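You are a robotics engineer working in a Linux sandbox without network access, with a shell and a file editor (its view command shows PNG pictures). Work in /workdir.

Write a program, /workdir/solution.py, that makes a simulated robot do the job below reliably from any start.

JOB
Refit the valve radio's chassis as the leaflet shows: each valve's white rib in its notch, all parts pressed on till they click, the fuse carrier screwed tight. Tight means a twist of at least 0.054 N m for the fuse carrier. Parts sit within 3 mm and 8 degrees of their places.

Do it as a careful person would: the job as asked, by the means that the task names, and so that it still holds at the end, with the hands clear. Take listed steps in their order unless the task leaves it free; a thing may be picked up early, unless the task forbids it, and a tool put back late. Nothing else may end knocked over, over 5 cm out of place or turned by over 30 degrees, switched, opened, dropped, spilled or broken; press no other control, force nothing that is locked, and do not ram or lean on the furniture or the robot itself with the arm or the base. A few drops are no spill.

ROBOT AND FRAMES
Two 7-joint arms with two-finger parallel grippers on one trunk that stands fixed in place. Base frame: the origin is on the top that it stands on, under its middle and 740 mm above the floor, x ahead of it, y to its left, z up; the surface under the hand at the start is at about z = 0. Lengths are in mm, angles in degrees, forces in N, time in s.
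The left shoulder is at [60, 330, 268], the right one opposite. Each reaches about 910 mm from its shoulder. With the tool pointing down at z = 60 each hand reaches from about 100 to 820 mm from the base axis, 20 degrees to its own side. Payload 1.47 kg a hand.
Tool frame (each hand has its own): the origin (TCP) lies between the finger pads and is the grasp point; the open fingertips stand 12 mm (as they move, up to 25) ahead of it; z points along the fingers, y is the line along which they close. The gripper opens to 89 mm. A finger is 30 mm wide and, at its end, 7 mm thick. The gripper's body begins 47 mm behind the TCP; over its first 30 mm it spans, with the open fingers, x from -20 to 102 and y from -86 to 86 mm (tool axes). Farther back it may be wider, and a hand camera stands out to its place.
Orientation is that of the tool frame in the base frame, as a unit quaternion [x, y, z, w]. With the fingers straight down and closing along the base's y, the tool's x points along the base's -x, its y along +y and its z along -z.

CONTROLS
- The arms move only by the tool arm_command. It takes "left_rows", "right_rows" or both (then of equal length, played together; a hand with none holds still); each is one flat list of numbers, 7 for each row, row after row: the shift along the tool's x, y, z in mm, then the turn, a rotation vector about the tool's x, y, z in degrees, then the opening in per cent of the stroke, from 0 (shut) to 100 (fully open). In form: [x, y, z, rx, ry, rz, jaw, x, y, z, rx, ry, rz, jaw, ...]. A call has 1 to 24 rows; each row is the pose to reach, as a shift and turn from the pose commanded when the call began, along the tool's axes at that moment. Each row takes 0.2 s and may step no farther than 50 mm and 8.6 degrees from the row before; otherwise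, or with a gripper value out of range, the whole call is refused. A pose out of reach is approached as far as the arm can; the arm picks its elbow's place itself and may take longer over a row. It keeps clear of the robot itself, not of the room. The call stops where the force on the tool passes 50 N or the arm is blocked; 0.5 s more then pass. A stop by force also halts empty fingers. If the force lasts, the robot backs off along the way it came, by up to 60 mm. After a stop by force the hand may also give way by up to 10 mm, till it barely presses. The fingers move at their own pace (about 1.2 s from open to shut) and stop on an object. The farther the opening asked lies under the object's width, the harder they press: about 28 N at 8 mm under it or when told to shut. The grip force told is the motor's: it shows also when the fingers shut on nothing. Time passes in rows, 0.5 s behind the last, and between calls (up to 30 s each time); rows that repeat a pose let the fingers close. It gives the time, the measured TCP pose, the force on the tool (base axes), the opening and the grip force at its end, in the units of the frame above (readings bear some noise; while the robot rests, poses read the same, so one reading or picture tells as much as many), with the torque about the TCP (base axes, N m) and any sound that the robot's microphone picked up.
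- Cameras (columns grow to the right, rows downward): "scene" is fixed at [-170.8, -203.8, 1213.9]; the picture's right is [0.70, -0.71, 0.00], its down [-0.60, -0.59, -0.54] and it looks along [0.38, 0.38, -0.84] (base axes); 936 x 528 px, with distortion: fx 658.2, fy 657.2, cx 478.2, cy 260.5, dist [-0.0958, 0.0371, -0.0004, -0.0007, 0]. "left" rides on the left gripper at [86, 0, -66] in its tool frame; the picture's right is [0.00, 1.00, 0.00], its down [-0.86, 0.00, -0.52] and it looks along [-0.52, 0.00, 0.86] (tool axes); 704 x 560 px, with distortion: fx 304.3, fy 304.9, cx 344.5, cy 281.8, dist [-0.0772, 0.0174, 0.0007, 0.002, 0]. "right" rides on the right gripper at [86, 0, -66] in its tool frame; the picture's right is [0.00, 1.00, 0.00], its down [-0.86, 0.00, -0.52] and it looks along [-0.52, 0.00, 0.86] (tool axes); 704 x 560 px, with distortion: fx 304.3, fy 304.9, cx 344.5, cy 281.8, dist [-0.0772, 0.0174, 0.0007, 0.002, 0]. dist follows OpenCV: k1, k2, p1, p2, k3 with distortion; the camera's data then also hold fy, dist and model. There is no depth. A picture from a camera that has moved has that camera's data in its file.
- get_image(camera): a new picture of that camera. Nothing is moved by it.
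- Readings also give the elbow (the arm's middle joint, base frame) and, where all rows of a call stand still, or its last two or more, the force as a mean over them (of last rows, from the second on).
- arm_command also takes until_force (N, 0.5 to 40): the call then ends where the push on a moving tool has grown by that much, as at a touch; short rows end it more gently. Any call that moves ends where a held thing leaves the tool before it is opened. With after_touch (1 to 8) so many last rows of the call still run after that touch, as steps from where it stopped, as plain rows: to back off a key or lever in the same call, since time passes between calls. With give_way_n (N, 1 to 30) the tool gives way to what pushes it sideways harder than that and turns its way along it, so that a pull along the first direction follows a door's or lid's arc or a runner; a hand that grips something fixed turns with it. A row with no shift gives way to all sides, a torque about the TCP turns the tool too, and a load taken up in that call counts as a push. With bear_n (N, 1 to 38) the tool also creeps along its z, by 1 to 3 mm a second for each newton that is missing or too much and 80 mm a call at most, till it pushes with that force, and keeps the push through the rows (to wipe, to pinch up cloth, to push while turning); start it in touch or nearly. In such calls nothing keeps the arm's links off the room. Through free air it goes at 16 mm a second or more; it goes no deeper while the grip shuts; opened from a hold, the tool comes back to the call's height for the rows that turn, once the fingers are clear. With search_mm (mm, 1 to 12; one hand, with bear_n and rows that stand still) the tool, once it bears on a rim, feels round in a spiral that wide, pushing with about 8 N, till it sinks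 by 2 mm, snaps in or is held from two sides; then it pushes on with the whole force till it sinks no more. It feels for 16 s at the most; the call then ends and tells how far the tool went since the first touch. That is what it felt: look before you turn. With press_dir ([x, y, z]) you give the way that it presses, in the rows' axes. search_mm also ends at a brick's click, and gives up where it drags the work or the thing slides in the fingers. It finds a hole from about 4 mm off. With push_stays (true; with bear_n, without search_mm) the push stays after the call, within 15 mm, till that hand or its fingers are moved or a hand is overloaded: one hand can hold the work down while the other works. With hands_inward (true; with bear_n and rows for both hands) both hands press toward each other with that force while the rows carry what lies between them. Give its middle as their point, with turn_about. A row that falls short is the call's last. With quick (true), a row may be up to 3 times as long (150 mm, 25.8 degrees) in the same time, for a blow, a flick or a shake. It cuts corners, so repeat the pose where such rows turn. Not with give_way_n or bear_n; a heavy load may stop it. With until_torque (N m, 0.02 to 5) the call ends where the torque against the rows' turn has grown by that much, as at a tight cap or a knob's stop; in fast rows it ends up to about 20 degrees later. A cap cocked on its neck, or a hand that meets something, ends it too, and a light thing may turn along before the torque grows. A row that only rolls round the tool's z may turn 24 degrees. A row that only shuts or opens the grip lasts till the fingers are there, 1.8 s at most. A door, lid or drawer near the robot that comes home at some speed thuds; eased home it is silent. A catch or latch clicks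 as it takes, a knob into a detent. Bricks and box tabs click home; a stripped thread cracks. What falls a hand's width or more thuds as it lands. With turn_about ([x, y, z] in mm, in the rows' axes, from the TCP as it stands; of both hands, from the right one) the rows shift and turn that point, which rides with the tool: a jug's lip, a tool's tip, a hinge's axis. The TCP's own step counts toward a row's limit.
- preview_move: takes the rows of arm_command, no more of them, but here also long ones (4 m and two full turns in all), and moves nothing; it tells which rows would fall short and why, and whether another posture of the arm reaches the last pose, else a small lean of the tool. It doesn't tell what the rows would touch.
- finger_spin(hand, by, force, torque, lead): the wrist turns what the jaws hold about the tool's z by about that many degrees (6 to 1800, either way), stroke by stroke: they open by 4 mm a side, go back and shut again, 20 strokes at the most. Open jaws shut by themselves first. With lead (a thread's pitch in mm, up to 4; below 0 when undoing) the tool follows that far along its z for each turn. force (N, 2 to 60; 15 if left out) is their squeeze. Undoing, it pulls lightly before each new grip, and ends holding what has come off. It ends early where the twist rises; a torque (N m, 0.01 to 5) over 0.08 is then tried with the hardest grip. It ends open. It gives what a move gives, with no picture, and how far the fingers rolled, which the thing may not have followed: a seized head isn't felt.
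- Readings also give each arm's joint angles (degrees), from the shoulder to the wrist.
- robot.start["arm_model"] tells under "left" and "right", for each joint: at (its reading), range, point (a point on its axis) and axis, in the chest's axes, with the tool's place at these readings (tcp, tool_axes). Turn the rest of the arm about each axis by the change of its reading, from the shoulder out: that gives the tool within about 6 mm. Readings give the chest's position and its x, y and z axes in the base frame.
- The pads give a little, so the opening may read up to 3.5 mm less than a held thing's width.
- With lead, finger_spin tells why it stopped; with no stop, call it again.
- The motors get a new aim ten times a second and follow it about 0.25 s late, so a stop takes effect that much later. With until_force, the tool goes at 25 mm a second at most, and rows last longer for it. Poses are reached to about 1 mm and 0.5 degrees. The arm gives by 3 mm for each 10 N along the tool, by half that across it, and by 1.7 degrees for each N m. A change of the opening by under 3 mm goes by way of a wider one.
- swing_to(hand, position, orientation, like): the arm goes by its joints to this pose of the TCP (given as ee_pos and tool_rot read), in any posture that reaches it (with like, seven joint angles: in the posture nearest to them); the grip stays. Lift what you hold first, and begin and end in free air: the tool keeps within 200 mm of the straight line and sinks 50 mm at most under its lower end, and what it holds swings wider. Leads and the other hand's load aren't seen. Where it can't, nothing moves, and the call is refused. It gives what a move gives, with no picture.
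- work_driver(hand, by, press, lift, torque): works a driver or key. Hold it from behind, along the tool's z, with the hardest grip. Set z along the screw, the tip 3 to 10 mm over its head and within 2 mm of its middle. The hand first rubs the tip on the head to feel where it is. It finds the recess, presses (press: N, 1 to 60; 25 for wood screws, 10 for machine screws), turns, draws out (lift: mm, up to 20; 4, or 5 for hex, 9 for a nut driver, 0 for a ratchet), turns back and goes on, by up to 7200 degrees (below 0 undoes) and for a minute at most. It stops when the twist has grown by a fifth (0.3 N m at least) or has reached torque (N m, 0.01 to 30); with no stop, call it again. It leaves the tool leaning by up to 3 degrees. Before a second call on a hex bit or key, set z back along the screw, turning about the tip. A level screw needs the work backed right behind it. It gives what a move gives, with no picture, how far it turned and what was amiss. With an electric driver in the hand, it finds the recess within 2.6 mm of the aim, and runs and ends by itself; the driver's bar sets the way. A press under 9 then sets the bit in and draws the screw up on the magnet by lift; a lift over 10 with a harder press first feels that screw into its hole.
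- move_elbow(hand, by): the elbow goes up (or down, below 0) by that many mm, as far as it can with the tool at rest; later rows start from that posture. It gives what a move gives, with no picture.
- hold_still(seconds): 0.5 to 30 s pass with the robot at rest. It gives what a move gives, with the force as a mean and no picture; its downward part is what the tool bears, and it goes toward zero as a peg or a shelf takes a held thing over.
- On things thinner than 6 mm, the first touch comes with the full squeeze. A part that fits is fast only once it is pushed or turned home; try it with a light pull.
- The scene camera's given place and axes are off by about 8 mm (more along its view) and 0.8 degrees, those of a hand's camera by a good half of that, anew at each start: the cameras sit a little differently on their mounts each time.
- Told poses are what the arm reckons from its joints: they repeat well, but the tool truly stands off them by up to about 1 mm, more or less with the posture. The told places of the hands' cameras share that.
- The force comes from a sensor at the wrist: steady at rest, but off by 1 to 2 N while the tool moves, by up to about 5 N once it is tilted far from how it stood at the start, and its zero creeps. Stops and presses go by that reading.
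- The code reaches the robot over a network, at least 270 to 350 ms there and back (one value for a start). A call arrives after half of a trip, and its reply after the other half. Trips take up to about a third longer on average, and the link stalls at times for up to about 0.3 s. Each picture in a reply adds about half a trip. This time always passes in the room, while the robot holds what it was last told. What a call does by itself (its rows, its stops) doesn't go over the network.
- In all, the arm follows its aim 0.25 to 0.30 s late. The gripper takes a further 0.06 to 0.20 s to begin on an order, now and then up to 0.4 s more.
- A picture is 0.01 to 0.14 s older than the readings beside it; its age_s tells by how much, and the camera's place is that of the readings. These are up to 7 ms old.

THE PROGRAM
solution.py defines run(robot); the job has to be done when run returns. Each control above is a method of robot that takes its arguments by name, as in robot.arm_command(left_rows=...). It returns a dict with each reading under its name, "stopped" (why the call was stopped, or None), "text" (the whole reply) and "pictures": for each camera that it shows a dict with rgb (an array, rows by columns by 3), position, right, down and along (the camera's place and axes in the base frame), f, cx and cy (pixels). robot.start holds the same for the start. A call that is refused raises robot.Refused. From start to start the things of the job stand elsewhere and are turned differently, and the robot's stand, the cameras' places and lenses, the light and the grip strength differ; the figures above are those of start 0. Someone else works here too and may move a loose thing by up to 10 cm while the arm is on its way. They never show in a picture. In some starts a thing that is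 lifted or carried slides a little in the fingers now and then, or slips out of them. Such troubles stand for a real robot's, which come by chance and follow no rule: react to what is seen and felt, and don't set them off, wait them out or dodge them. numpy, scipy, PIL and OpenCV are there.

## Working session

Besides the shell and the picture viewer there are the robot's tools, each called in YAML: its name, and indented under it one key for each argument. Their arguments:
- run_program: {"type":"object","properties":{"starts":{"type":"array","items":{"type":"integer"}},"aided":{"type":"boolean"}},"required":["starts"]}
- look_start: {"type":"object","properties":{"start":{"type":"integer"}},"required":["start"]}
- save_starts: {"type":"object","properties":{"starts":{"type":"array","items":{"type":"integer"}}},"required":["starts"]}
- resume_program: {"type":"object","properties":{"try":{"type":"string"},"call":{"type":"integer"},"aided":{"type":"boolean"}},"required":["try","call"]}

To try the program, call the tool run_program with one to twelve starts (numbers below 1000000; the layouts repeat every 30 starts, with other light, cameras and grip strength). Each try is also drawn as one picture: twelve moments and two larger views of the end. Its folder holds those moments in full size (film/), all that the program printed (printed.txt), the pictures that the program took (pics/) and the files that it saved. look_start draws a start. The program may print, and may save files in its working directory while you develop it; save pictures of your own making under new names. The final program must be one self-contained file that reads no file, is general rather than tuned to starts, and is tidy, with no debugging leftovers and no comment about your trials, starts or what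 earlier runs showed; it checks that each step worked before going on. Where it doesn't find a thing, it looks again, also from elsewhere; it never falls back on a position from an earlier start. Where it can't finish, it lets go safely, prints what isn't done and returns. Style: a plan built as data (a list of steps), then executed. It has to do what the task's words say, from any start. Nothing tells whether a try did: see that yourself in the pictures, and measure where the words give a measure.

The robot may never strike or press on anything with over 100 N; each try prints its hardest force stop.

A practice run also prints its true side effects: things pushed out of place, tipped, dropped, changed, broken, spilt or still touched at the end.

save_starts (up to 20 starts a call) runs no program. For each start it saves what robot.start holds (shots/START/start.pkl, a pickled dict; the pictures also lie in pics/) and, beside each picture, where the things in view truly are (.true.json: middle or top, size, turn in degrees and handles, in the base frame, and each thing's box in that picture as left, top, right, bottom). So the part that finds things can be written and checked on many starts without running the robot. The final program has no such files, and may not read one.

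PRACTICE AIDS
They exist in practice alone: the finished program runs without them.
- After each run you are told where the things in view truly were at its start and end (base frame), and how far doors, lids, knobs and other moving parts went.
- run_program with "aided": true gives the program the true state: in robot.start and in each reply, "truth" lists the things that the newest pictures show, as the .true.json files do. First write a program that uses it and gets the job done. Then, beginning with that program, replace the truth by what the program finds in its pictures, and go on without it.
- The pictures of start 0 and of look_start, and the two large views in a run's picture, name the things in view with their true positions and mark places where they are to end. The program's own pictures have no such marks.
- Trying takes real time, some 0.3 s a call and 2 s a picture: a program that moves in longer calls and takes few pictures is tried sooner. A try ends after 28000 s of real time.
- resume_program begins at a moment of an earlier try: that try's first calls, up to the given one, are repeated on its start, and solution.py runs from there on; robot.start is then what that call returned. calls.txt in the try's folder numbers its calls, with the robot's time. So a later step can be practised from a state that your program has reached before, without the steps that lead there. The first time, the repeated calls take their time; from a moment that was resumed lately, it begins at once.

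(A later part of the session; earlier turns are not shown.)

run_program:
  starts: [366,373,376,379,386]
  aided: true

```text
start 366: the program ran to its end; ended at 622 s after 298 calls; force stops 0; side effects: none; picture: runs/035_start366/film.png
truly, at the start (base frame, mm): radio chassis middle [340.0, 50.0, 48.0], turned -90.0 degrees; red valve middle [118.0, 104.0, 38.0], turned 102.0 degrees; screening can middle [457.0, -234.0, 32.0], turned -100.0 degrees; gold valve middle [312.0, 296.0, 38.0], turned 141.0 degrees; screening can middle [306.0, -319.0, 32.0], turned -96.0 degrees; blue valve middle [373.0, 298.0, 38.0], turned 56.0 degrees; screening can middle [344.0, -185.0, 32.0], turned -105.0 degrees; square filter can middle [158.0, -227.0, 26.0], turned 171.0 degrees; square filter can middle [105.0, -124.0, 26.0], turned -2.0 degrees; black valve middle [105.0, 214.0, 48.0], turned -179.0 degrees; silver valve middle [289.0, 483.0, 46.0], turned 82.0 degrees; orange capacitor middle [190.0, -3.0, 29.0], turned 157.0 degrees; orange capacitor middle [135.0, -41.0, 29.0], turned -80.0 degrees; fuse carrier middle [266.0, 534.0, 14.0], turned 91.0 degrees; white voltage link middle [503.0, -301.0, 12.0], turned -142.0 degrees; green wave coil middle [520.0, 408.0, 18.0], turned -93.0 degrees
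truly, at the end (base frame, mm): radio chassis middle [340.0, 50.0, 48.0], turned -90.0 degrees; red valve middle [118.0, 104.0, 38.0], turned 102.0 degrees; screening can middle [457.0, -234.0, 32.0], turned -100.0 degrees; gold valve middle [312.0, 296.0, 38.0], turned 141.0 degrees; screening can middle [306.0, -319.0, 32.0], turned -96.0 degrees; blue valve middle [373.0, 298.0, 38.0], turned 56.0 degrees; screening can middle [344.0, -185.0, 32.0], turned -105.0 degrees; square filter can middle [352.0, 125.0, 71.0], turned -90.0 degrees; square filter can middle [352.0, 5.0, 71.0], turned 90.0 degrees; black valve middle [105.0, 214.0, 48.0], turned -179.0 degrees; silver valve middle [289.0, 483.0, 46.0], turned 82.0 degrees; orange capacitor middle [190.0, -3.0, 29.0], turned 157.0 degrees; orange capacitor middle [135.0, -41.0, 29.0], turned -80.0 degrees; fuse carrier middle [266.0, 534.0, 14.0], turned 91.0 degrees; white voltage link middle [503.0, -301.0, 12.0], turned -142.0 degrees; green wave coil middle [278.0, 198.0, 63.0], turned -29.0 degrees
LAID green coil [(array([480.5, 450.3,  10.5]), np.float64(-168.0))]
trouble: there is no free spot for the square filter can
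trouble: the green coil is not seen where it was
trouble: the fingers closed to 16.0 mm, not on the green coil
trouble: the green coil is not seen where it was
trouble: the green coil is not seen where it was
trouble: the fingers closed to 16.7 mm, not on the green coil
trouble: the green coil is not seen where it was
trouble: the green coil is not seen where it was
trouble: things round the green coil are not as they were
trouble: the green coil is not seen where it was
trouble: the green coil is not seen where it was
3 of 3 parts are fitted
time 622.0 cpu 96

start 373: the program ran to its end; ended at 1076 s after 485 calls; force stops 0; side effects: none; picture: runs/035_start373/film.png
truly, at the start (base frame, mm): radio chassis middle [290.0, 100.0, 48.0], turned -90.0 degrees; red valve middle [428.0, 308.0, 38.0], turned -13.0 degrees; screening can middle [340.0, -141.0, 32.0], turned -90.0 degrees; screening can middle [206.0, -254.0, 32.0], turned -89.0 degrees; blue valve middle [338.0, 366.0, 38.0], turned 100.0 degrees; screening can middle [478.0, -192.0, 32.0], turned 82.0 degrees; square filter can middle [119.0, 173.0, 26.0], turned -25.0 degrees; square filter can middle [119.0, -200.0, 26.0], turned -87.0 degrees; black valve middle [276.0, 362.0, 48.0], turned 131.0 degrees; silver valve middle [277.0, 458.0, 46.0], turned 21.0 degrees; orange capacitor middle [435.0, -29.0, 29.0], turned 122.0 degrees; orange capacitor middle [177.0, -196.0, 29.0], turned 4.0 degrees; white voltage link middle [103.0, 45.0, 12.0], turned 52.0 degrees; green wave coil middle [431.0, 422.0, 18.0], turned -13.0 degrees; yellow wave coil middle [37.0, 167.0, 18.0], turned 52.0 degrees; purple wave coil middle [176.0, 470.0, 18.0], turned 28.0 degrees
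truly, at the end (base frame, mm): radio chassis middle [289.0, 100.0, 48.0], turned -90.0 degrees; red valve middle [428.0, 308.0, 38.0], turned -13.0 degrees; screening can middle [340.0, -141.0, 32.0], turned -90.0 degrees; gold valve middle [411.0, 514.0, 38.0], turned 112.0 degrees; screening can middle [206.0, -254.0, 32.0], turned -89.0 degrees; blue valve middle [338.0, 366.0, 38.0], turned 100.0 degrees; screening can middle [478.0, -192.0, 32.0], turned 82.0 degrees; square filter can middle [301.0, 175.0, 71.0], turned 0.0 degrees; square filter can middle [301.0, 55.0, 71.0], turned 0.0 degrees; black valve middle [276.0, 362.0, 48.0], turned 131.0 degrees; silver valve middle [277.0, 458.0, 46.0], turned 21.0 degrees; orange capacitor middle [435.0, -29.0, 29.0], turned 122.0 degrees; orange capacitor middle [177.0, -196.0, 29.0], turned 4.0 degrees; fuse carrier middle [95.0, 490.0, 14.0], turned 62.0 degrees; white voltage link middle [103.0, 45.0, 12.0], turned 52.0 degrees; green wave coil middle [227.0, 248.0, 63.0], turned 166.0 degrees
LAID green coil [(array([239.0, 569.9,  10.5]), np.float64(11.0))]
LAID square filter can [(array([ 360.0, -270.0,   15.5]), np.float64(-34.0))]
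trouble: the green coil does not click home
trouble: the green coil is not seen where it was
trouble: the green coil does not click home
trouble: the green coil is not seen where it was
trouble: the green coil does not click home
trouble: the green coil is not seen where it was
trouble: the green coil does not click home
trouble: the green coil is not seen where it was
trouble: the green coil does not click home
GIVEN UP green coil (-148, -62, 45)
2 of 2 parts are fitted
time 1075.7 cpu 117

start 376: the program ran to its end; ended at 403 s after 199 calls; force stops 0; side effects: none; picture: runs/035_start376/film.png
truly, at the start (base frame, mm): radio chassis middle [213.0, 41.0, 48.0], turned -96.0 degrees; red valve middle [428.0, 271.0, 38.0], turned 117.0 degrees; screening can middle [465.0, -124.0, 32.0], turned -97.0 degrees; gold valve middle [291.0, 519.0, 38.0], turned -149.0 degrees; screening can middle [431.0, 38.0, 32.0], turned -4.0 degrees; blue valve middle [268.0, 279.0, 38.0], turned 58.0 degrees; screening can middle [547.0, -231.0, 32.0], turned 148.0 degrees; square filter can middle [286.0, -342.0, 26.0], turned 166.0 degrees; square filter can middle [234.0, -241.0, 26.0], turned -46.0 degrees; black valve middle [430.0, 200.0, 48.0], turned -150.0 degrees; silver valve middle [478.0, 472.0, 46.0], turned 130.0 degrees; orange capacitor middle [376.0, -112.0, 29.0], turned 16.0 degrees; orange capacitor middle [400.0, -197.0, 29.0], turned -42.0 degrees; fuse carrier middle [524.0, 284.0, 14.0], turned -107.0 degrees; white voltage link middle [225.0, -177.0, 12.0], turned -86.0 degrees; green wave coil middle [56.0, 236.0, 18.0], turned -97.0 degrees
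truly, at the end (base frame, mm): radio chassis middle [213.0, 41.0, 48.0], turned -96.0 degrees; red valve middle [428.0, 271.0, 38.0], turned 117.0 degrees; screening can middle [465.0, -124.0, 32.0], turned -97.0 degrees; gold valve middle [291.0, 519.0, 38.0], turned -149.0 degrees; screening can middle [431.0, 38.0, 32.0], turned -4.0 degrees; blue valve middle [268.0, 279.0, 38.0], turned 58.0 degrees; screening can middle [547.0, -231.0, 32.0], turned 148.0 degrees; square filter can middle [220.0, -5.0, 71.0], turned 174.0 degrees; square filter can middle [233.0, 114.0, 71.0], turned -96.0 degrees; black valve middle [430.0, 200.0, 48.0], turned -150.0 degrees; silver valve middle [478.0, 472.0, 46.0], turned 130.0 degrees; orange capacitor middle [376.0, -112.0, 29.0], turned 16.0 degrees; orange capacitor middle [400.0, -197.0, 29.0], turned -42.0 degrees; fuse carrier middle [524.0, 284.0, 14.0], turned -107.0 degrees; white voltage link middle [225.0, -177.0, 12.0], turned -86.0 degrees; green wave coil middle [167.0, 195.0, 63.0], turned 169.0 degrees
LAID green coil [(array([449.6, 362.2,  10.5]), np.float64(3.0))]
trouble: things round the square filter can are not as they were
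trouble: things round the square filter can are not as they were
3 of 3 parts are fitted
time 403.2 cpu 42

start 379: the program ran to its end; ended at 635 s after 267 calls; force stops 0; side effects: none; picture: runs/035_start379/film.png
truly, at the start (base frame, mm): radio chassis middle [387.0, 309.0, 48.0], turned 89.0 degrees; red valve middle [287.0, 649.0, 38.0], turned 141.0 degrees; screening can middle [498.0, -4.0, 32.0], turned 28.0 degrees; gold valve middle [283.0, 738.0, 38.0], turned -1.0 degrees; screening can middle [156.0, -53.0, 32.0], turned 109.0 degrees; blue valve middle [201.0, 762.0, 38.0], turned -28.0 degrees; screening can middle [426.0, 3.0, 32.0], turned -174.0 degrees; square filter can middle [222.0, 191.0, 26.0], turned -70.0 degrees; square filter can middle [252.0, 14.0, 26.0], turned 57.0 degrees; black valve middle [174.0, 412.0, 48.0], turned 101.0 degrees; silver valve middle [464.0, 543.0, 46.0], turned -170.0 degrees; orange capacitor middle [580.0, 85.0, 29.0], turned 151.0 degrees; orange capacitor middle [594.0, -27.0, 29.0], turned -149.0 degrees; fuse carrier middle [157.0, 650.0, 14.0], turned -70.0 degrees; white voltage link middle [128.0, 191.0, 12.0], turned 26.0 degrees; green wave coil middle [91.0, 595.0, 18.0], turned 45.0 degrees
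truly, at the end (base frame, mm): radio chassis middle [387.0, 309.0, 48.0], turned 89.0 degrees; red valve middle [287.0, 649.0, 38.0], turned 141.0 degrees; screening can middle [498.0, -4.0, 32.0], turned 28.0 degrees; gold valve middle [283.0, 738.0, 38.0], turned -1.0 degrees; screening can middle [156.0, -53.0, 32.0], turned 109.0 degrees; blue valve middle [201.0, 762.0, 38.0], turned -28.0 degrees; screening can middle [426.0, 3.0, 32.0], turned -174.0 degrees; square filter can middle [374.0, 234.0, 71.0], turned -1.0 degrees; square filter can middle [375.0, 354.0, 71.0], turned 89.0 degrees; black valve middle [174.0, 412.0, 48.0], turned 101.0 degrees; silver valve middle [464.0, 543.0, 46.0], turned -170.0 degrees; orange capacitor middle [580.0, 85.0, 29.0], turned 151.0 degrees; orange capacitor middle [594.0, -27.0, 29.0], turned -149.0 degrees; fuse carrier middle [157.0, 650.0, 14.0], turned -70.0 degrees; white voltage link middle [128.0, 191.0, 12.0], turned 26.0 degrees; green wave coil middle [91.0, 595.0, 18.0], turned 45.0 degrees
trouble: the purple coil is not seen where it was
LAID square filter can [(array([300.7, -29.0,  15.5]), np.float64(-11.0))]
trouble: the square filter can does not click home
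3 of 3 parts are fitted
time 635.1 cpu 66

start 386: the program ran to its end; ended at 533 s after 243 calls; force stops 0; side effects: none; picture: runs/035_start386/film.png
truly, at the start (base frame, mm): radio chassis middle [363.0, 461.0, 48.0], turned -89.0 degrees; red valve middle [229.0, 873.0, 38.0], turned -55.0 degrees; screening can middle [440.0, 94.0, 32.0], turned 174.0 degrees; gold valve middle [274.0, 685.0, 38.0], turned -18.0 degrees; screening can middle [124.0, 128.0, 32.0], turned 126.0 degrees; blue valve middle [565.0, 892.0, 38.0], turned -147.0 degrees; screening can middle [644.0, 146.0, 32.0], turned -105.0 degrees; square filter can middle [278.0, 105.0, 26.0], turned 14.0 degrees; square filter can middle [347.0, 92.0, 26.0], turned -47.0 degrees; black valve middle [435.0, 785.0, 48.0], turned 89.0 degrees; silver valve middle [245.0, 752.0, 46.0], turned -126.0 degrees; orange capacitor middle [260.0, 168.0, 29.0], turned 56.0 degrees; orange capacitor middle [437.0, 205.0, 29.0], turned -98.0 degrees; fuse carrier middle [573.0, 775.0, 14.0], turned 156.0 degrees; white voltage link middle [228.0, 41.0, 12.0], turned 21.0 degrees; green wave coil middle [154.0, 436.0, 18.0], turned -61.0 degrees
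truly, at the end (base frame, mm): radio chassis middle [363.0, 461.0, 48.0], turned -89.0 degrees; screening can middle [440.0, 94.0, 32.0], turned 174.0 degrees; gold valve middle [274.0, 685.0, 38.0], turned -18.0 degrees; screening can middle [124.0, 128.0, 32.0], turned 126.0 degrees; screening can middle [644.0, 146.0, 32.0], turned -105.0 degrees; square filter can middle [376.0, 417.0, 71.0], turned -89.0 degrees; square filter can middle [374.0, 536.0, 71.0], turned 91.0 degrees; silver valve middle [245.0, 752.0, 46.0], turned -126.0 degrees; orange capacitor middle [260.0, 168.0, 29.0], turned 56.0 degrees; orange capacitor middle [437.0, 205.0, 29.0], turned -98.0 degrees; white voltage link middle [228.0, 41.0, 12.0], turned 21.0 degrees; green wave coil middle [154.0, 436.0, 18.0], turned -61.0 degrees; yellow wave coil middle [69.0, 526.0, 18.0], turned 124.0 degrees; purple wave coil middle [300.0, 518.0, 63.0], turned 73.0 degrees; brown knob middle [289.0, 222.0, 10.0], turned -22.0 degrees; brown knob middle [189.0, 234.0, 10.0], turned 100.0 degrees
LAID purple coil [(array([115.2, 716.3,  10.5]), np.float64(125.0))]
LAID square filter can [(array([120.0, 720.0,  15.5]), np.float64(126.0))]
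trouble: things round the purple coil are not as they were
trouble: the square filter can has slipped out of the fingers
3 of 3 parts are fitted
time 533.1 cpu 60
```

```bash
cd /workdir; ls; ls keep; cat dev/build.sh; cat dev/lg.sh; wc -l src/*; ls runs | tail -8
```

```text
__pycache__
data
dev
keep
pics
runs
shots
solution.py
src
src_021
src_023
src_024
src_026
src_027
src_033
src_034
src_old
start0
solution_032.py
solution_033.py
#!/bin/bash
# build.sh [dev extra.py]
cd /workdir; cat src/[a-y]_*.py > solution.py
if [ "$1" = dev ]; then cat dev/harness.py $2 >> solution.py; fi
python3 -m py_compile solution.py && wc -c solution.py
#!/bin/bash
# lg.sh run pattern before after [maxcount]
grep -m${5:-1} -B$3 -A$4 -- "$2" /workdir/runs/$1/log.txt | sed 's/ M [-0-9. ]* o / o /; s/true-est//; s/; the commanded pose.*th//; s/it sank and bears again, or is held from/SANK/; s/ cpu [0-9.]*//; s/until_force/uf/; s/  */ /g' | cut -c1-${W:-170}
    20 src/a_head.py
   197 src/b_arm.py
   237 src/c_move.py
   272 src/d_view.py
    45 src/e_room.py
    60 src/f_kinds.py
   395 src/g_parts.py
   195 src/h_bench.py
   249 src/i_plan.py
   141 src/j_scout.py
   318 src/k_job.py
    63 src/x_plan.py
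   482 src/y_net.py
  2674 total
033_start353
033_start355
034_start348
035_start366
035_start373
035_start376
035_start379
035_start386
```

```bash
cd /workdir; grep -n -i -E "trouble|does not|not seen|upside|turn_over|lain|give" runs/035_start373/log.txt | head -60; echo ------; cat runs/035_start373/printed.txt | tail -50
```

```text
190:trouble: the green coil does not click home
196:trouble: the green coil is not seen where it was
242:trouble: the green coil does not click home
248:trouble: the green coil is not seen where it was
294:trouble: the green coil does not click home
300:trouble: the green coil is not seen where it was
348:trouble: the green coil does not click home
354:trouble: the green coil is not seen where it was
400:trouble: the green coil does not click home
402:GIVEN UP green coil (-148, -62, 45)
------
LAID green coil [(array([239.0, 569.9,  10.5]), np.float64(11.0))]
LAID square filter can [(array([ 360.0, -270.0,   15.5]), np.float64(-34.0))]
trouble: the green coil does not click home
trouble: the green coil is not seen where it was
trouble: the green coil does not click home
trouble: the green coil is not seen where it was
trouble: the green coil does not click home
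trouble: the green coil is not seen where it was
trouble: the green coil does not click home
trouble: the green coil is not seen where it was
trouble: the green coil does not click home
GIVEN UP green coil (-148, -62, 45)
2 of 2 parts are fitted
time 1075.7 cpu 117
```

```bash
cd /workdir; cat src/k_job.py; cat src/x_plan.py
```

```text
# ---------------------------------------------------------------- handling the parts

class Fitter:
    """Carries out the steps: picks a part up, brings it to its place, makes it fast and checks it."""

    SQUEEZE = 12        # how far under a part's width the fingers are told to close
    SLIDE = 26          # how far a part may have slid down between them
    CREDIT = 0.6        # the weight of a valve's turn as seen in the hand, against that seen on the table

    def __init__(self, robot):
        self.robot, self.arms = robot, Arms(robot)
        self.bench = Bench(self.arms)
        self.planner = Planner(self.arms, self.bench)
        self.scout = Scout(self.arms, self.bench, self.planner)
        self.hand = self.part = self.grip = self.way_up = None
        self.fast = False
        self.bad_spots = []

    def held(self):
        return self.grip.part(self.part.kind, *self.arms.pose(self.hand))

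    def hold(self, part, grip):
        """Note what the hand holds; the swings allow for its sliding."""
        self.clicked()
        self.part, self.grip, self.fast = part, grip, False
        self.arms.load[self.hand] = np.zeros((0, 4))
        if part:
            load = grip.part(part.kind, np.zeros(3), np.eye(3))
            self.arms.load[self.hand] = np.r_[load.balls(), load.balls()[:1] - np.r_[15 * load.axes[:, 2], 0]]

    def clicked(self):
        """Whether the held part has clicked home; a pop that is not its own is that of a part beside it."""
        while self.arms.sounds:
            sound, balls = self.arms.sounds.pop(0)
            if sound == "snap":
                self.fast = self.part is not None
            elif sound == "pop" and self.fast:
                self.fast = False
            elif sound == "pop":
                self.bench.loosen(balls)
        return self.fast

    def check_grip(self):
        if self.arms.opening(self.hand) < self.arms.jaw[self.hand] + 2.5:
            self.bench.upset = self.part.kind
            self.hold(None, None)
            raise Trouble(f"the {self.bench.upset.name} has slipped out of the fingers")

    def hover(self, position, stop):
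        """Swing to the stop above a tool position."""
        if not self.scout.go(self.hand, stop.joints):
            raise Trouble(f"the {self.hand} arm finds no clear way")
        self.way_up = position[2] + stop.lift[2], stop.lift

    def rise(self):
        """Back into free air, the way the hand came down."""
        if self.way_up is not None:
            (level, lift), position = self.way_up, self.arms.aim[self.hand][0]
            self.way_up = None
            if position[2] < level - 2:
                self.arms.move(self.hand, position + lift * (level - position[2]) / lift[2], step=20)
        self.clicked()

    def let_go(self, place):
        """Open the fingers; the part counts as loose in that place till it is known to be fast."""
        self.bench.loose.append(Thing(place.kind, place.foot, place.axes, 3, 2, self.part.sense, misfits=self.part.misfits))
        opening = self.grip.width + 2 * FINGER_ROOM
        self.hold(None, None)
        self.arms.move(self.hand, jaw=opening)

    def close_in(self, thing, grip, stop):
        """Bring the open fingers round a loose part, looking at it from above and again from near."""
        arms, bench, planned = self.arms, self.bench, grip.tool(thing)
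        thing.failed.append((self.hand, planned[1]))
        self.hover(planned[0], stop)
        arms.move(self.hand, jaw=grip.width + 2 * FINGER_ROOM, dwell=2)
        tips = carry_balls(hand_balls(grip.width), *planned)[len(BODY_BALLS):] @ (0, 0, 1, -1)
        near = min(thing.prism().top - tips.min() + 8, stop.lift[2])
        for height, pace in ((near, {"step": 15, "dwell": 1}), (0, {"step": 4, "until_force": 4})):
            plain, shown = bench.look(self.hand).support(thing)
            if thing.seen != bench.looks and (height or thing not in bench.loose or plain * (1 - shown) > 0.2):
                thing.trust -= 1
                raise Trouble(f"the {thing.kind.name} is not seen where it was")
            position, axes = grip.tool(thing)
            if (length(position - planned[0]) > 12 or length(spin_of(axes.T @ planned[1])) > 20
                    or tool_gap(carry_balls(squeezed(grip.width), position, axes), bench.obstacles(but=thing)) < -1):
                thing.failed.pop()
                raise Trouble(f"things round the {thing.kind.name} are not as they were")
            if arms.move(self.hand, position + height * stop.lift / stop.lift[2], axes, **pace):
                raise Trouble(f"the hand does not get down to the {thing.kind.name}")

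    def pick(self, thing, hand, grip, stop):
        """Grip a loose part and lift it."""
        arms, self.hand = self.arms, hand
        self.close_in(thing, grip, stop)
        position = (arms.pose(hand)[0] - thing.foot) @ thing.axes
        position -= grip.axes[:, 1] * (position @ grip.axes[:, 1])
        arms.move(hand, jaw=grip.width - self.SQUEEZE)
        if not -4 < (closed := arms.opening(hand)) - grip.width < 2.5:
            arms.move(hand, jaw=grip.width + 2 * FINGER_ROOM)
            raise Trouble(f"the fingers closed to {closed} mm, not on the {thing.kind.name}")
        self.bench.loose.remove(thing)
        self.hold(thing, grip._replace(position=position))
        self.fast = True    # a part taken from its socket may pop as it comes up
        self.rise()
        self.fast = False
        self.check_grip()

    def bring(self, target, stop):
        """Carry the held part over a target and look at that."""
        self.hover(self.grip.tool(target)[0], stop)
        self.check_grip()
        return self.bench.look(self.hand, self.held())

    def lower(self, target, entry):
        """Let the held part down on a target till it touches."""
        position, axes = self.grip.tool(target)
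        stopped = (self.arms.move(self.hand, position + (entry + 4) * UP, axes, step=5, until_force=4)
                   or self.arms.move(self.hand, position - 18 * UP, axes, step=2.5, until_force=4))
        self.check_grip()
        if stopped == FELL_SHORT or self.short_of(target) > entry + self.SLIDE:
            raise Trouble(f"the {target.kind.name} does not get down to its place")

    def short_of(self, target):
        return self.held().foot[2] - target.foot[2]

    def set_down(self, near):
        """Put the held part on a free spot that the given hand reaches well, or else back where it was."""
        part = self.part
        spots = [spot for spot in self.planner.spots(self.hand, near) if length(spot - part.foot) > 40]
        for spot in spots[:12] + [part.foot * (1, 1, 0)] + self.planner.spots(self.hand, self.hand)[:12]:
            fresh = all(length(spot - other) > 60 for other in self.bad_spots)
            way = fresh and self.planner.resting(self.hand, self.grip, part.kind, spot)
            if not way or not self.scout.go(self.hand, way[1].joints):
                continue
            target = way[0]
            self.bring(*way)
            if self.planner.clearance(self.grip.turned([0]), target, UP[None]) > 0:
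                self.bad_spots.append(spot)     # till the part has got down there
                self.lower(target, 4)
                self.bad_spots.pop()
                self.let_go(target)
                self.rise()
                self.bench.look(self.hand)
                return
        raise Trouble(f"there is no free spot for the {part.kind.name}")

    def turn_over(self, thing, near):
        """Lay down a part that seems to stand on its head, so that its other end counts as the top."""
        way = self.planner.fetching(thing, None, RAISING, self.scout.busy, grips=laying_grips)
        if not way and thing.foot[2] > 5 and (way := self.planner.shifting(thing, self.scout.busy)):
            self.pick(thing, *way)
            return self.set_down(near)
        thing.misfits.clear()
        if way:
            self.pick(thing, *way)
            upright, self.grip, thing.sense = self.grip, self.grip.reversed(thing.kind), np.inf
            try:
                self.set_down(near)
            finally:
                self.grip = self.part and upright

    def fit(self, step, turned, stop):
        """Bring the held part over its place and make it fast there."""
        bench, yaw = self.bench, bearing(turned.axes[:, 0]) - self.bench.chassis.yaw
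        sighting = self.bring(turned, stop)
        if sighting.chassis_due > 100 and not sighting.chassis_found:
            self.rise()
            self.scout.find_chassis([])
            raise Trouble("the chassis was not seen where it had been")
        target = Thing(step.kind, sighting.as_told(bench.chassis.place(step.seat)), turn(2, bench.chassis.yaw + yaw))
        self.grip = self.grip.turned(-self.CREDIT * sighting.twisted)
        if sighting.twisted and self.planner.clearance(self.grip.turned([0]), target, UP[None]) < 0:
            raise Trouble(f"the {step.kind.name} has turned in the fingers")
        self.part.misfits.append(step)      # till it proves to fit
        self.lower(target, step.kind.entry)
        if not step.finish(self, target):
            return self.rise()
        bench.loose = [thing for thing in bench.loose if not thing.overlaps(target)]
        bench.fitted.append(step)
        self.rise()
        bench.look(self.hand)

    def feel(self, force):
        """Bear down, feeling round for the socket."""
        down = -self.arms.aim[self.hand][1][2]
        self.arms.move(self.hand, dwell=3, bear_n=force, press_dir=down.tolist(), search_mm=3)
        self.check_grip()

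    def press(self, target):
        """Work a part into its socket till it clicks, and let go."""
        touch = self.short_of(target)
        for force in (8, 10) if target.kind.keyed else (8, 10, 12):
            if not self.clicked():
                self.feel(force)
        if self.clicked():
            self.let_go(target)
        elif target.kind.keyed or self.short_of(target) > max(touch - 3, 3) or not self.press_top(target):
            raise Trouble(f"the {target.kind.name} does not click home")
        return True

    def press_top(self, target):
        """Let go of a part that sticks in its socket and push on its top with shut fingers; tells whether it clicked."""
        arms, hand, way_up = self.arms, self.hand, self.way_up
        tips = carry_balls(hand_balls(0), np.zeros(3), arms.aim[hand][1])
        tip = tips[tips[:, 2] < tips[:, 2].min() + 1].mean(0)
        top = target.foot + (target.kind.height + tip[3]) * UP - tip[:3]
        self.let_go(target)
        self.rise()
        self.way_up = way_up
        arms.move(hand, jaw=0)
        arms.move(hand, top + (target.kind.entry + 3) * UP, step=5, until_force=4)
        for force in (12, 22):
            arms.move(hand, top - 10 * UP, step=1.5, until_force=force)
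            if any(sound == "snap" for sound, _ in arms.sounds):
                return True
        return False

    def cover(self, target):
        """Slip a can over a valve and let go if it clicks; each can clicks in just one of the places."""
        fitted = len(self.bench.fitted)
        for force in (6, 8, 8):
            if not self.clicked() and self.short_of(target) > 2.5:
                self.feel(force)
        if not self.clicked() and self.short_of(target) <= 2.5:
            self.arms.move(self.hand, self.arms.aim[self.hand][0] - 6 * UP, step=1.5, until_force=7)
        clicked = self.clicked()
        if len(self.bench.fitted) < fitted:
            raise Trouble("the valve under the can has come loose")
        if clicked:
            self.let_go(target)
        elif self.short_of(target) > 2.5:
            raise Trouble(f"the {target.kind.name} does not go down over its valve")
        return clicked

    def screw(self, target):
        """Drop the carrier into its holder and turn it till it is tight."""
        arms, hand = self.arms, self.hand
        for force in (6, 6):
            if self.short_of(target) > 4.5:
                self.feel(force)
        if self.short_of(target) > 4.5:
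            raise Trouble(f"the {target.kind.name} does not enter its holder")
        tight = False
        for _ in range(4):
            arms.note(hand, self.robot.finger_spin(hand=hand, by=360, force=22, torque=0.09, lead=1.0))
            arms.aim[hand] = arms.pose(hand)
            tight = "rose to the torque" in arms.reply["text"]
            if tight or arms.reply["stopped"]:
                break
        self.let_go(target)
        if not tight:
            raise Trouble(f"the {target.kind.name} does not get tight")
        return True

    def fetch(self, places):
        """Get a part for one of these like places into a hand that can fit it, or do one thing toward that."""
        planner, kind = self.planner, places[0].kind
        stock = self.scout.find(kind, len(places))
        if not stock:
            raise Trouble(f"no {kind.name} is to be seen")
        for thing in stock:
            if all(step in thing.misfits for step in places):
                if kind is self.bench.upset and thing.standing and not kind.keyed:
                    return self.turn_over(thing, self.nearer(places[0]))
                thing.misfits.clear()
        pitches = (0,) if places[0].finish is Fitter.screw else PITCHES

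        def target(thing):
            return self.bench.seated(next((step for step in places if step not in thing.misfits), places[0]))

        def direct(thing):
            ready = thing.standing and (not kind.keyed or rib_bearing(thing.stripes) is not None)
            return ready and planner.fetching(thing, target(thing), pitches, self.scout.busy)

        def shifting(thing):
            return planner.shifting(thing, self.scout.busy)

        for thing in stock:
            if thing.standing and kind.keyed:
                self.scout.find_rib(thing)
            if way := direct(thing):
                return self.pick(thing, *way)
        first = stock[0]
        if first not in self.bench.loose:
            return None
        for group in (lambda: planner.hindrances(target(first).middle, 110, first, lambda: direct(first)),
                      lambda: stock,
                      lambda: planner.hindrances(first.middle, 200, first, lambda: shifting(first))):
            for thing in group():
                if way := shifting(thing):
                    self.pick(thing, *way)
                    return self.set_down(self.nearer(places[0]))
        raise Trouble(f"no hand can get at the {kind.name}")

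    def nearer(self, step):
        return min(HANDS, key=lambda hand: length(self.bench.chassis.place(step.seat) - SHOULDER[hand]))

    def advance(self, places):
        """One go at filling one of these like places."""
        if self.part:
            self.set_down(self.nearer(places[0]))
        self.fetch(places)
        for step in places:
            if self.part and step not in self.part.misfits:
                way = self.planner.putting(self.hand, self.grip, self.bench.seated(step), like_turns(step.kind))
                if way:
                    self.fit(step, *way)

    def wind_up(self):
        """Put down what is still held and take both hands away."""
        self.rise()
        if self.part:
            self.set_down(self.hand)
        for hand in HANDS:
            self.scout.park(hand)


# ---------------------------------------------------------------- the plan

# A step: the kind of part, the place of its foot in the chassis' frame, and how it is made fast.
Step = namedtuple("Step", "kind seat finish")
PLAN = [
    Step(KNOB, (5, -80, 47.6), Fitter.press),
    Step(KNOB, (69, -80, 47.6), Fitter.press),
    Step(KNOB, (133, -80, 47.6), Fitter.press),
    Step(COILS[0], (-58, -62, 45), Fitter.press),
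    Step(COILS[1], (-103, -62, 45), Fitter.press),
    Step(COILS[2], (-148, -62, 45), Fitter.press),
    Step(FUSE, (146, 76, 85), Fitter.screw),
    Step(LINK, (109, 76, 82), Fitter.press),
    Step(CAPACITOR, (-12, 75, 45), Fitter.press),
    Step(CAPACITOR, (45, 75, 45), Fitter.press),
    Step(FILTER, (-75, 12, 45), Fitter.press),
    Step(FILTER, (45, 12, 45), Fitter.press),
    Step(BLUE, (105, 12, 45), Fitter.press),
    Step(GOLD, (-15, 12, 45), Fitter.press),
    Step(RED, (-135, 12, 45), Fitter.press),
    Step(SILVER, (-72, 75, 45), Fitter.press),
    Step(BLACK, (-135, 75, 45), Fitter.press),
    Step(CAN, (-135, 12, 45), Fitter.cover),
    Step(CAN, (-15, 12, 45), Fitter.cover),
    Step(CAN, (105, 12, 45), Fitter.cover),
]
PATIENCE = 14       # goes in a row that fit no further part, before the job is given up


def open_steps(fitter):
    return [step for step in PLAN if step not in fitter.bench.fitted]


def attempt(fitter, action, *arguments):
    """Run an action; after a trouble, tell of it and bring the hand back up."""
    try:
        action(*arguments)
        return True
    except (Trouble, fitter.robot.Refused) as trouble:
        print("trouble:", trouble)
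        fitter.rise()
        return False


def execute(fitter):
    """Work through the plan in its order; places for like parts are filled in any order."""
    goes, fewest = 0, len(PLAN)
    while goes < PATIENCE and (steps := open_steps(fitter)):
        attempt(fitter, fitter.advance, [step for step in steps if step.kind is steps[0].kind])
        left = len(open_steps(fitter))
        goes, fewest = 0 if left < fewest else goes + 1, min(left, fewest)


def run(robot):
    fitter = Fitter(robot)
    if any(attempt(fitter, fitter.scout.survey) for _ in range(3)):
        execute(fitter)
    any(attempt(fitter, fitter.wind_up) for _ in range(3))
    for step in open_steps(fitter):
        print(f"not done: the {step.kind.name} at {step.seat[:2]} on the chassis")
    print(f"{len(fitter.bench.fitted)} of {len(PLAN)} parts are fitted")
```

```bash
cd /workdir; sed -n '120,260p' runs/035_start373/log.txt | sed 's/ M [-0-9. ]* o / o /; s/true-est//; s/; the commanded pose.*th//; s/it sank and bears again, or is held from/SANK/; s/ cpu [0-9.]*//; s/until_force/uf/; s/  */ /g' | cut -c1-200; cat dev/x_lay2.py 2>/dev/null || ls dev
```

```text
 117 arm_c r 241.9 {'uf': 4} [ 364.3 -272.4 36.4] F [-0.1 -0.5 0.3] o 30.8 27.7 
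 118 arm_c r 243.9 {'uf': 4} [ 364.5 -272.5 29.4] F [ 0.1 -0.8 1.5] o 30.8 27.9 TOUCH
 119 arm_c r 245.7 [ 364.5 -272.4 29.3] F [ 0.0 -0.3 0.5] o 40.8 0.0 
 120 arm_c r 248.0 [ 364.2 -273.4 160.5] F [ 0.1 -0.2 0.4] o 40.8 0.1 
 121 look r chassis 206/227 [-0.5 0.3 0.9] 
LAID square filter can [(array([ 360.0, -270.0, 15.5]), np.float64(-34.0))]
 122 swing r 252.2 [ 358.9 -263.4 288.0] F [ 0.0 -0.4 0.3] o 40.8 0.1 
 123 look r chassis 43/47 [0.0 0.6 0.5] 
 124 swing r 255.9 [ 359.7 -263.2 377.6] F [ 0.0 -0.3 0.3] o 40.8 0.1 
 125 swing r 259.1 [356.0 306.9 343.4] F [ 0.0 -0.2 0.5] o 40.8 0.0 
 126 swing r 261.3 [248.5 402.0 294.7] F [ 0.0 -0.2 0.4] o 40.8 0.0 
 127 look r chassis 95/121 [-0.0 -0.4 0.1] 
== pick green coil left [255.8 571.1 10.5] pitch 53 cost 53 LYING
 128 swing r 264.4 [353.2 309.2 343.7] F [ 0.6 -0.3 0.3] o 40.8 0.0 
 129 swing r 267.7 [ 359.4 -263.3 378.8] F [ 0.1 -0.2 0.2] o 40.8 0.1 
 130 swing r 270.3 [ 155.0 -685.4 391.5] F [-0.1 -0.1 0.4] o 40.8 0.1 
 131 swing l 271.8 [283.8 553.4 297.2] F [0.0 0.2 0.0] o 30.4 0.1 
 132 swing l 273.3 [274.0 554.9 251.6] F [0.3 0.5 0.4] o 30.4 0.1 
 133 swing l 274.6 [253.4 561.8 208.1] F [-0.7 -0.1 0.3] o 30.4 0.0 
 134 swing l 275.9 [219.7 568.1 162.5] F [-0.1 -0.5 0.8] o 30.4 0.0 
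 135 arm_c l 277.5 [220.1 568.0 162.6] F [-0.4 -0.1 1.1] o 30.4 0.1 
 136 look l chassis 0/12 target [-0.9 -1.0 0.5] tilt 90 doubt 0.7 trust 2.7
 137 arm_c l 281.6 [223.0 567.6 56.1] F [ 0.0 -0.4 1.1] o 30.4 0.1 
 138 look l chassis 0/0 target [-1.4 -0.0 0.5] tilt 90 doubt 1.0 trust 4.0
 139 arm_c l 285.0 {'uf': 4} [223.3 567.9 30.2] F [-0.3 0.1 1.0] o 30.4 0.0 
 140 arm_c l 286.5 [223.5 567.8 30.5] F [-0.3 0.1 1.4] o 21.2 27.6 
 141 arm_c l 288.8 [223.2 567.3 162.8] F [-0.3 -0.3 1.1] o 21.2 28.2 
== set down
 142 swing l 290.2 [230.9 585.3 177.5] F [-0.3 0.1 0.6] o 21.2 28.0 
 143 swing l 292.3 [251.1 599.7 198.5] F [-0.3 -0.2 -0.3] o 21.2 28.2 
 144 swing l 293.7 [288.3 604.3 218.9] F [-0.7 -0.8 0.0] o 21.2 28.3 
 145 swing l 295.1 [338.3 594.5 232.4] F [-0.5 -1.0 -0.1] o 21.2 27.8 
 146 swing l 296.5 [395.8 567.5 230.4] F [-0.3 -0.7 0.0] o 21.2 27.9 
 147 swing l 298.2 [504.5 460.3 167.2] F [-1.1 -1.5 0.1] o 21.2 27.7 
 148 swing l 299.6 [504.2 460.0 257.5] F [-0.4 -1.9 0.4] o 21.2 28.3 
 149 swing l 301.0 [504.1 460.8 167.7] F [-0.3 -1.7 0.2] o 21.2 28.1 
 150 look l chassis 0/0 held (tool) [-0.1 -0.2 0.4] tilt 180
 151 arm_c l 307.7 {'uf': 4} [503.8 461.1 48.4] F [-1.0 -1.4 0.6] o 21.2 28.1 
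 152 arm_c l 308.8 {'uf': 4} [504.4 460.8 44.1] F [-0.4 -1.4 0.7] o 21.2 27.1 
 153 arm_c l 310.8 {'uf': 4} [504.9 460.9 35.3] F [-0.5 -1.6 1.4] o 21.2 27.8 TOUCH
 154 arm_c l 312.3 [504.8 460.9 35.3] F [-0.9 -1.3 1.0] o 30.8 0.1 
 155 arm_c l 314.7 [504.3 461.1 168.4] F [-0.8 -1.4 0.6] o 30.8 0.0 
 156 look l chassis 0/0 
== pick green coil left [510.6 481.0 0.0] pitch 15 cost 11 standing
 157 swing l 318.7 [541.8 418.9 305.7] F [-0.8 -0.2 0.4] o 30.8 0.1 
 158 swing l 320.0 [539.0 441.1 273.3] F [ 0.2 -0.2 -0.2] o 30.8 0.0 
 159 swing l 321.4 [530.4 462.3 225.3] F [ 0.0 0.2 -0.4] o 30.8 0.0 
 160 swing l 322.8 [513.7 482.2 173.3] F [ 0.4 0.3 -1.4] o 30.8 0.1 
 161 arm_c l 324.3 [513.4 481.9 173.0] F [ 0.2 0.1 -1.0] o 30.8 0.0 
 162 look l chassis 147/159 [ 0.2 -0.3 -0.3] target no truth doubt 1.0 trust 4.0
 163 arm_c l 328.0 [512.0 481.0 71.0] F [ 0.0 -0.2 -0.7] o 30.8 0.0 
 164 look l chassis 50/60 [ 0.1 -0.2 -0.0] target no truth doubt 0.6 trust 4.0
 165 arm_c l 331.8 {'uf': 4} [512.3 481.1 41.0] F [ 0.1 -0.2 -0.8] o 30.8 0.0 
 166 arm_c l 333.4 [512.4 481.1 41.2] F [ 0.2 -0.2 -0.7] o 21.2 27.8 
 167 arm_c l 335.8 [512.1 481.1 173.4] F [ 0.1 -0.1 -0.6] o 21.2 27.7 
== fit green coil [227.4 247.7 45.2] tcp z 86.2
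 168 swing l 338.1 [462.9 381.9 200.4] F [-0.1 -0.3 -1.1] o 21.2 27.6 
 169 swing l 340.8 [230.2 246.4 170.6] F [-0.4 -0.3 -1.1] o 21.2 27.7 
 170 look l chassis 119/128 [0.2 0.0 0.3] held (tool) [-0.2 -0.3 -0.6] tilt 180
 171 arm_c l 345.5 {'uf': 4} [230.7 246.3 110.0] F [ 0.2 -0.3 -0.5] o 21.2 27.9 
 172 arm_c l 348.8 {'uf': 4} [230.7 246.4 86.1] F [-0.7 -0.2 -0.3] o 21.2 27.9 TOUCH
 173 arm_c l 354.1 {'bear_n': 8, 'search_mm': 3} [229.6 245.6 86.1] F [ 0.4 0.8 -0.1] o 21.2 27.4 SANK the left went: [-1.2, -0.5, 0.2]
 174 arm_c l 359.7 {'bear_n': 10, 'search_mm': 3} [230.3 246.7 86.0] F [-0.1 -0.1 -0.3] o 21.2 28.0 SANK the left went: [0.4, 1.0, 0.0]
 175 arm_c l 364.4 {'bear_n': 12, 'search_mm': 3} [229.0 245.2 86.4] F [0.5 0.9 0.1] o 21.2 28.0 SANK the left went: [-1.4, -1.2, 0.2]
 176 arm_c l 366.2 [229.0 245.2 86.4] F [-0.2 -0.2 -0.6] o 30.4 0.0 
 177 arm_c l 368.2 [228.6 245.3 170.3] F [ 0.0 -0.2 -0.6] o 30.4 0.2 
 178 arm_c l 369.9 [228.7 245.3 170.2] F [ 0.1 -0.4 -0.4] o 0.0 22.6 
 179 arm_c l 372.6 {'uf': 4} [222.6 250.7 129.4] F [ 0.5 0.0 -1.1] o 0.0 22.6 
 180 arm_c l 377.4 {'uf': 12} [223.0 249.8 107.6] F [-0.6 -0.3 0.5] o 0.0 22.0 TOUCH
 181 arm_c l 379.8 {'uf': 22} [222.5 250.3 107.2] F [-0.5 -0.2 0.0] o 0.0 21.8 TOUCH
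trouble: the green coil does not click home
 182 arm_c l 381.5 [221.4 251.4 169.7] F [-0.1 -0.2 -0.7] o 0.0 22.5 
== pick green coil left [227.6 247.7 45.5] pitch 38 cost 26 standing
 183 swing l 383.4 [244.3 238.7 160.0] F [-0.5 -0.6 -1.2] o 0.0 22.9 
 184 arm_c l 385.5 [244.3 238.5 160.5] F [-0.1 -0.5 -1.1] o 30.8 0.0 
 185 look l chassis 67/98 [0.0 0.1 0.2] target [-0.7 0.5 -0.5] tilt 180 doubt 3.0 trust 0.8 UNSEEN
trouble: the green coil is not seen where it was
== pick green coil left [227.6 247.7 45.5] pitch 15 cost 15 standing
 186 swing l 390.7 [231.9 247.5 171.1] F [ 0.0 -0.4 -0.9] o 30.8 0.1 
 187 arm_c l 392.2 [232.1 247.5 171.1] F [ 0.2 -0.3 -0.7] o 30.8 0.0 
 188 look l chassis 132/171 [ 0.1 -0.3 0.2] target [-1.2 0.6 0.0] tilt 180 doubt 0.9 trust 2.6
 189 arm_c l 396.2 [231.3 247.5 116.5] F [-0.4 0.0 -1.0] o 30.8 0.1 
 190 look l chassis 98/132 [ 0.2 -0.0 0.1] target [-2.3 0.6 0.0] tilt 180 doubt 0.7 trust 4.0
 191 arm_c l 400.9 {'uf': 4} [229.9 247.7 86.5] F [-0.5 0.2 -0.2] o 30.8 0.1 
 192 arm_c l 402.4 [229.8 247.7 86.4] F [-0.2 -0.2 -0.5] o 21.2 28.3 
 193 arm_c l 404.2 [229.5 248.0 171.1] F [-0.3 0.2 -1.5] o 21.2 27.8 
== set down
 194 swing l 407.2 [498.5 400.9 201.2] F [-0.3 -0.2 -0.9] o 21.2 27.8 
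 195 swing l 408.6 [542.8 482.9 173.9] F [ 0.0 0.7 -0.7] o 21.2 27.9 
 196 swing l 410.8 [543.0 483.7 263.0] F [ 0.1 0.2 -0.7] o 21.2 28.1 
 197 swing l 412.2 [543.6 483.5 173.6] F [-0.3 -0.3 -1.0] o 21.2 28.5 
 198 look l chassis 0/41 held (tool) [-0.7 -0.1 -1.1] tilt 180
 199 arm_c l 419.0 {'uf': 4} [543.2 483.0 54.2] F [-0.2 0.1 -0.9] o 21.2 28.1 
 200 arm_c l 420.2 {'uf': 4} [543.2 482.9 49.0] F [ 0.2 0.1 -0.7] o 21.2 28.4 
 201 arm_c l 422.2 {'uf': 4} [544.0 483.1 41.5] F [-0.7 0.1 -0.5] o 21.2 27.4 TOUCH
 202 arm_c l 423.7 [543.3 482.4 41.7] F [-0.1 0.2 -0.7] o 30.4 0.1 
 203 arm_c l 426.0 [542.4 483.1 173.2] F [-0.7 -0.3 -1.1] o 30.4 0.1 
 204 look l chassis 73/83 [-0.3 0.4 -0.6] 
== pick green coil left [540.9 480.8 0.0] pitch 15 cost 10 standing
 205 swing l 429.0 [543.6 483.2 173.5] F [-0.4 0.3 -1.1] o 30.4 0.0 
 206 arm_c l 430.6 [543.6 483.2 173.5] F [-0.3 -0.1 -1.1] o 30.4 0.0 
 207 look l chassis 67/82 [ 0.1 0.0 -0.4] target [-0.6 0.2 0.0] tilt 180 doubt 1.0 trust 4.0
 208 arm_c l 434.3 [544.4 483.5 70.9] F [-0.3 0.1 -1.0] o 30.4 0.0 
 209 look l chassis 0/25 target [1.3 0.3 0.0] tilt 180 doubt 0.6 trust 4.0
 210 arm_c l 438.0 {'uf': 4} [545.3 484.5 41.2] F [-0.2 0.4 -0.7] o 30.4 0.1 
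 211 arm_c l 439.4 [545.1 484.5 41.2] F [-0.3 0.2 -1.1] o 21.2 28.0 
 212 arm_c l 441.8 [544.6 484.8 172.6] F [-0.3 0.2 -1.4] o 21.2 27.6 
== fit green coil [227.4 247.7 45.2] tcp z 86.4
 213 swing l 443.3 [502.3 396.2 200.0] F [-0.1 -0.1 -1.0] o 21.2 28.1 
 214 swing l 445.6 [229.4 246.2 170.3] F [ 0.1 -0.2 -1.3] o 21.2 28.1 
 215 look l chassis 123/128 [-0.5 -0.2 0.1] held (tool) [0.3 0.0 0.9] tilt 180
 216 arm_c l 450.2 {'uf': 4} [229.7 245.7 109.0] F [-0.4 0.0 -1.4] o 21.2 27.5 
 217 arm_c l 453.6 {'uf': 4} [230.8 245.3 86.0] F [ 0.7 -0.1 0.0] o 21.2 28.0 TOUCH
 218 arm_c l 459.0 {'bear_n': 8, 'search_mm': 3} [231.3 246.0 85.9] F [-1.2 -1.2 -0.1] o 21.2 27.5 SANK the left went: [0.5, 0.7, 0.1]
 219 arm_c l 463.6 {'bear_n': 10, 'search_mm': 3} [231.0 244.7 85.8] F [ 0.1 1.0 -0.4] o 21.2 27.6 SANK the left went: [-0.6, -1.1, 0.0]
 220 arm_c l 470.0 {'bear_n': 12, 'search_mm': 3} [230.8 246.0 86.3] F [-0.5 -0.2 0.1] o 21.2 28.2 SANK the left went: [-0.1, 1.3, 0.2]
 221 arm_c l 471.4 [230.8 246.1 86.2] F [ 0.0 -0.1 -1.1] o 30.4 0.0 
 222 arm_c l 473.3 [230.7 246.3 169.9] F [-0.2 0.2 -1.0] o 30.4 0.1 
 223 arm_c l 475.0 [231.1 246.2 169.8] F [-0.5 0.3 -1.0] o 0.0 22.9 
 224 arm_c l 477.7 {'uf': 4} [221.7 251.2 128.9] F [-0.3 -0.4 -0.8] o 0.0 22.7 
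 225 arm_c l 482.6 {'uf': 12} [222.6 250.3 107.4] F [ 0.0 0.0 -0.8] o 0.0 21.5 TOUCH
 226 arm_c l 485.0 {'uf': 22} [222.4 250.2 107.3] F [-0.4 -0.3 -0.2] o 0.0 22.0 TOUCH
trouble: the green coil does not click home
 227 arm_c l 486.7 [220.9 250.5 170.2] F [-0.1 0.3 -1.3] o 0.0 22.9 
== pick green coil left [226.6 247.3 45.3] pitch 38 cost 27 standing
 228 swing l 488.6 [243.0 238.0 160.2] F [-0.8 -0.5 -1.5] o 0.0 23.1 
 229 arm_c l 490.7 [242.8 238.3 160.1] F [-0.7 -0.9 -1.7] o 30.8 0.0 
 230 look l chassis 71/98 [0.2 0.0 0.2] target [-0.5 0.1 -0.3] tilt 180 doubt 3.0 trust 0.7 UNSEEN
trouble: the green coil is not seen where it was
== pick green coil left [226.6 247.3 45.3] pitch 15 cost 17 standing
 231 swing l 496.1 [230.2 248.0 170.2] F [-0.2 0.4 -1.2] o 30.8 0.1 
 232 arm_c l 497.6 [230.5 248.0 170.4] F [-0.2 0.1 -1.6] o 30.8 0.0 
 233 look l chassis 127/168 [0.2 0.0 0.2] target [0.3 1.0 0.0] tilt 180 doubt 0.9 trust 2.6
 234 arm_c l 501.5 [230.8 248.1 116.2] F [-0.2 0.4 -0.8] o 30.8 0.1 
 235 look l chassis 97/128 [ 0.3 -0.2 0.3] target [-3.3 0.7 0.0] tilt 180 doubt 0.7 trust 4.0
 236 arm_c l 505.7 {'uf': 4} [227.9 247.7 86.1] F [-0.2 -0.3 -1.0] o 30.8 0.2 
 237 arm_c l 507.2 [227.9 247.7 86.2] F [-0.5 -0.3 -0.7] o 21.2 27.7 
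 238 arm_c l 509.1 [226.9 248.0 170.8] F [-0.2 -0.3 -0.7] o 21.2 28.4 
== set down
 239 swing l 512.1 [498.7 401.4 202.1] F [-0.2 0.4 -1.3] o 21.2 28.1 
 240 swing l 513.4 [542.7 482.9 173.1] F [ 0.3 0.3 -2.0] o 21.2 27.5 
_find = Scout.find; DROPPED = []
def find(self, kind, count):
    if kind in DROPPED: DROPPED.remove(kind); self.bench.upset = kind
    return _find(self, kind, count)
Scout.find = find
_execute2 = execute
def execute(F):
    b = F.bench; rng = np.random.default_rng(int(abs(b.chassis.state[12]) * 1000))
    kinds = [COILS[rng.integers(3)], FILTER]; PLAN[:] = [s for s in PLAN if s.kind in kinds]
    for kind in kinds:
        for thing in [t for t in b.stock(kind) if t.standing and t.trust > 0.5][:2]:
            way = F.planner.fetching(thing, None, RAISING, F.scout.busy, grips=laying_grips)
            if not way or not attempt(F, F.pick, thing, *way): continue
            F.grip = F.grip.reversed(kind); thing.sense = np.inf
            if not attempt(F, F.set_down, F.hand):
                if F.part: F.grip = F.grip.reversed(kind); thing.sense = 0; attempt(F, F.set_down, F.hand)
                break
            laid = [t for t in b.loose if t.sense == np.inf and t.kind is kind]
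            print('LAID', kind.name, [(t.middle, bearing(-t.axes[:, 2]).round()) for t in laid])
            b.loose = [t for t in b.loose if t not in laid]; DROPPED.append(kind)
            break
    _execute2(F)
```

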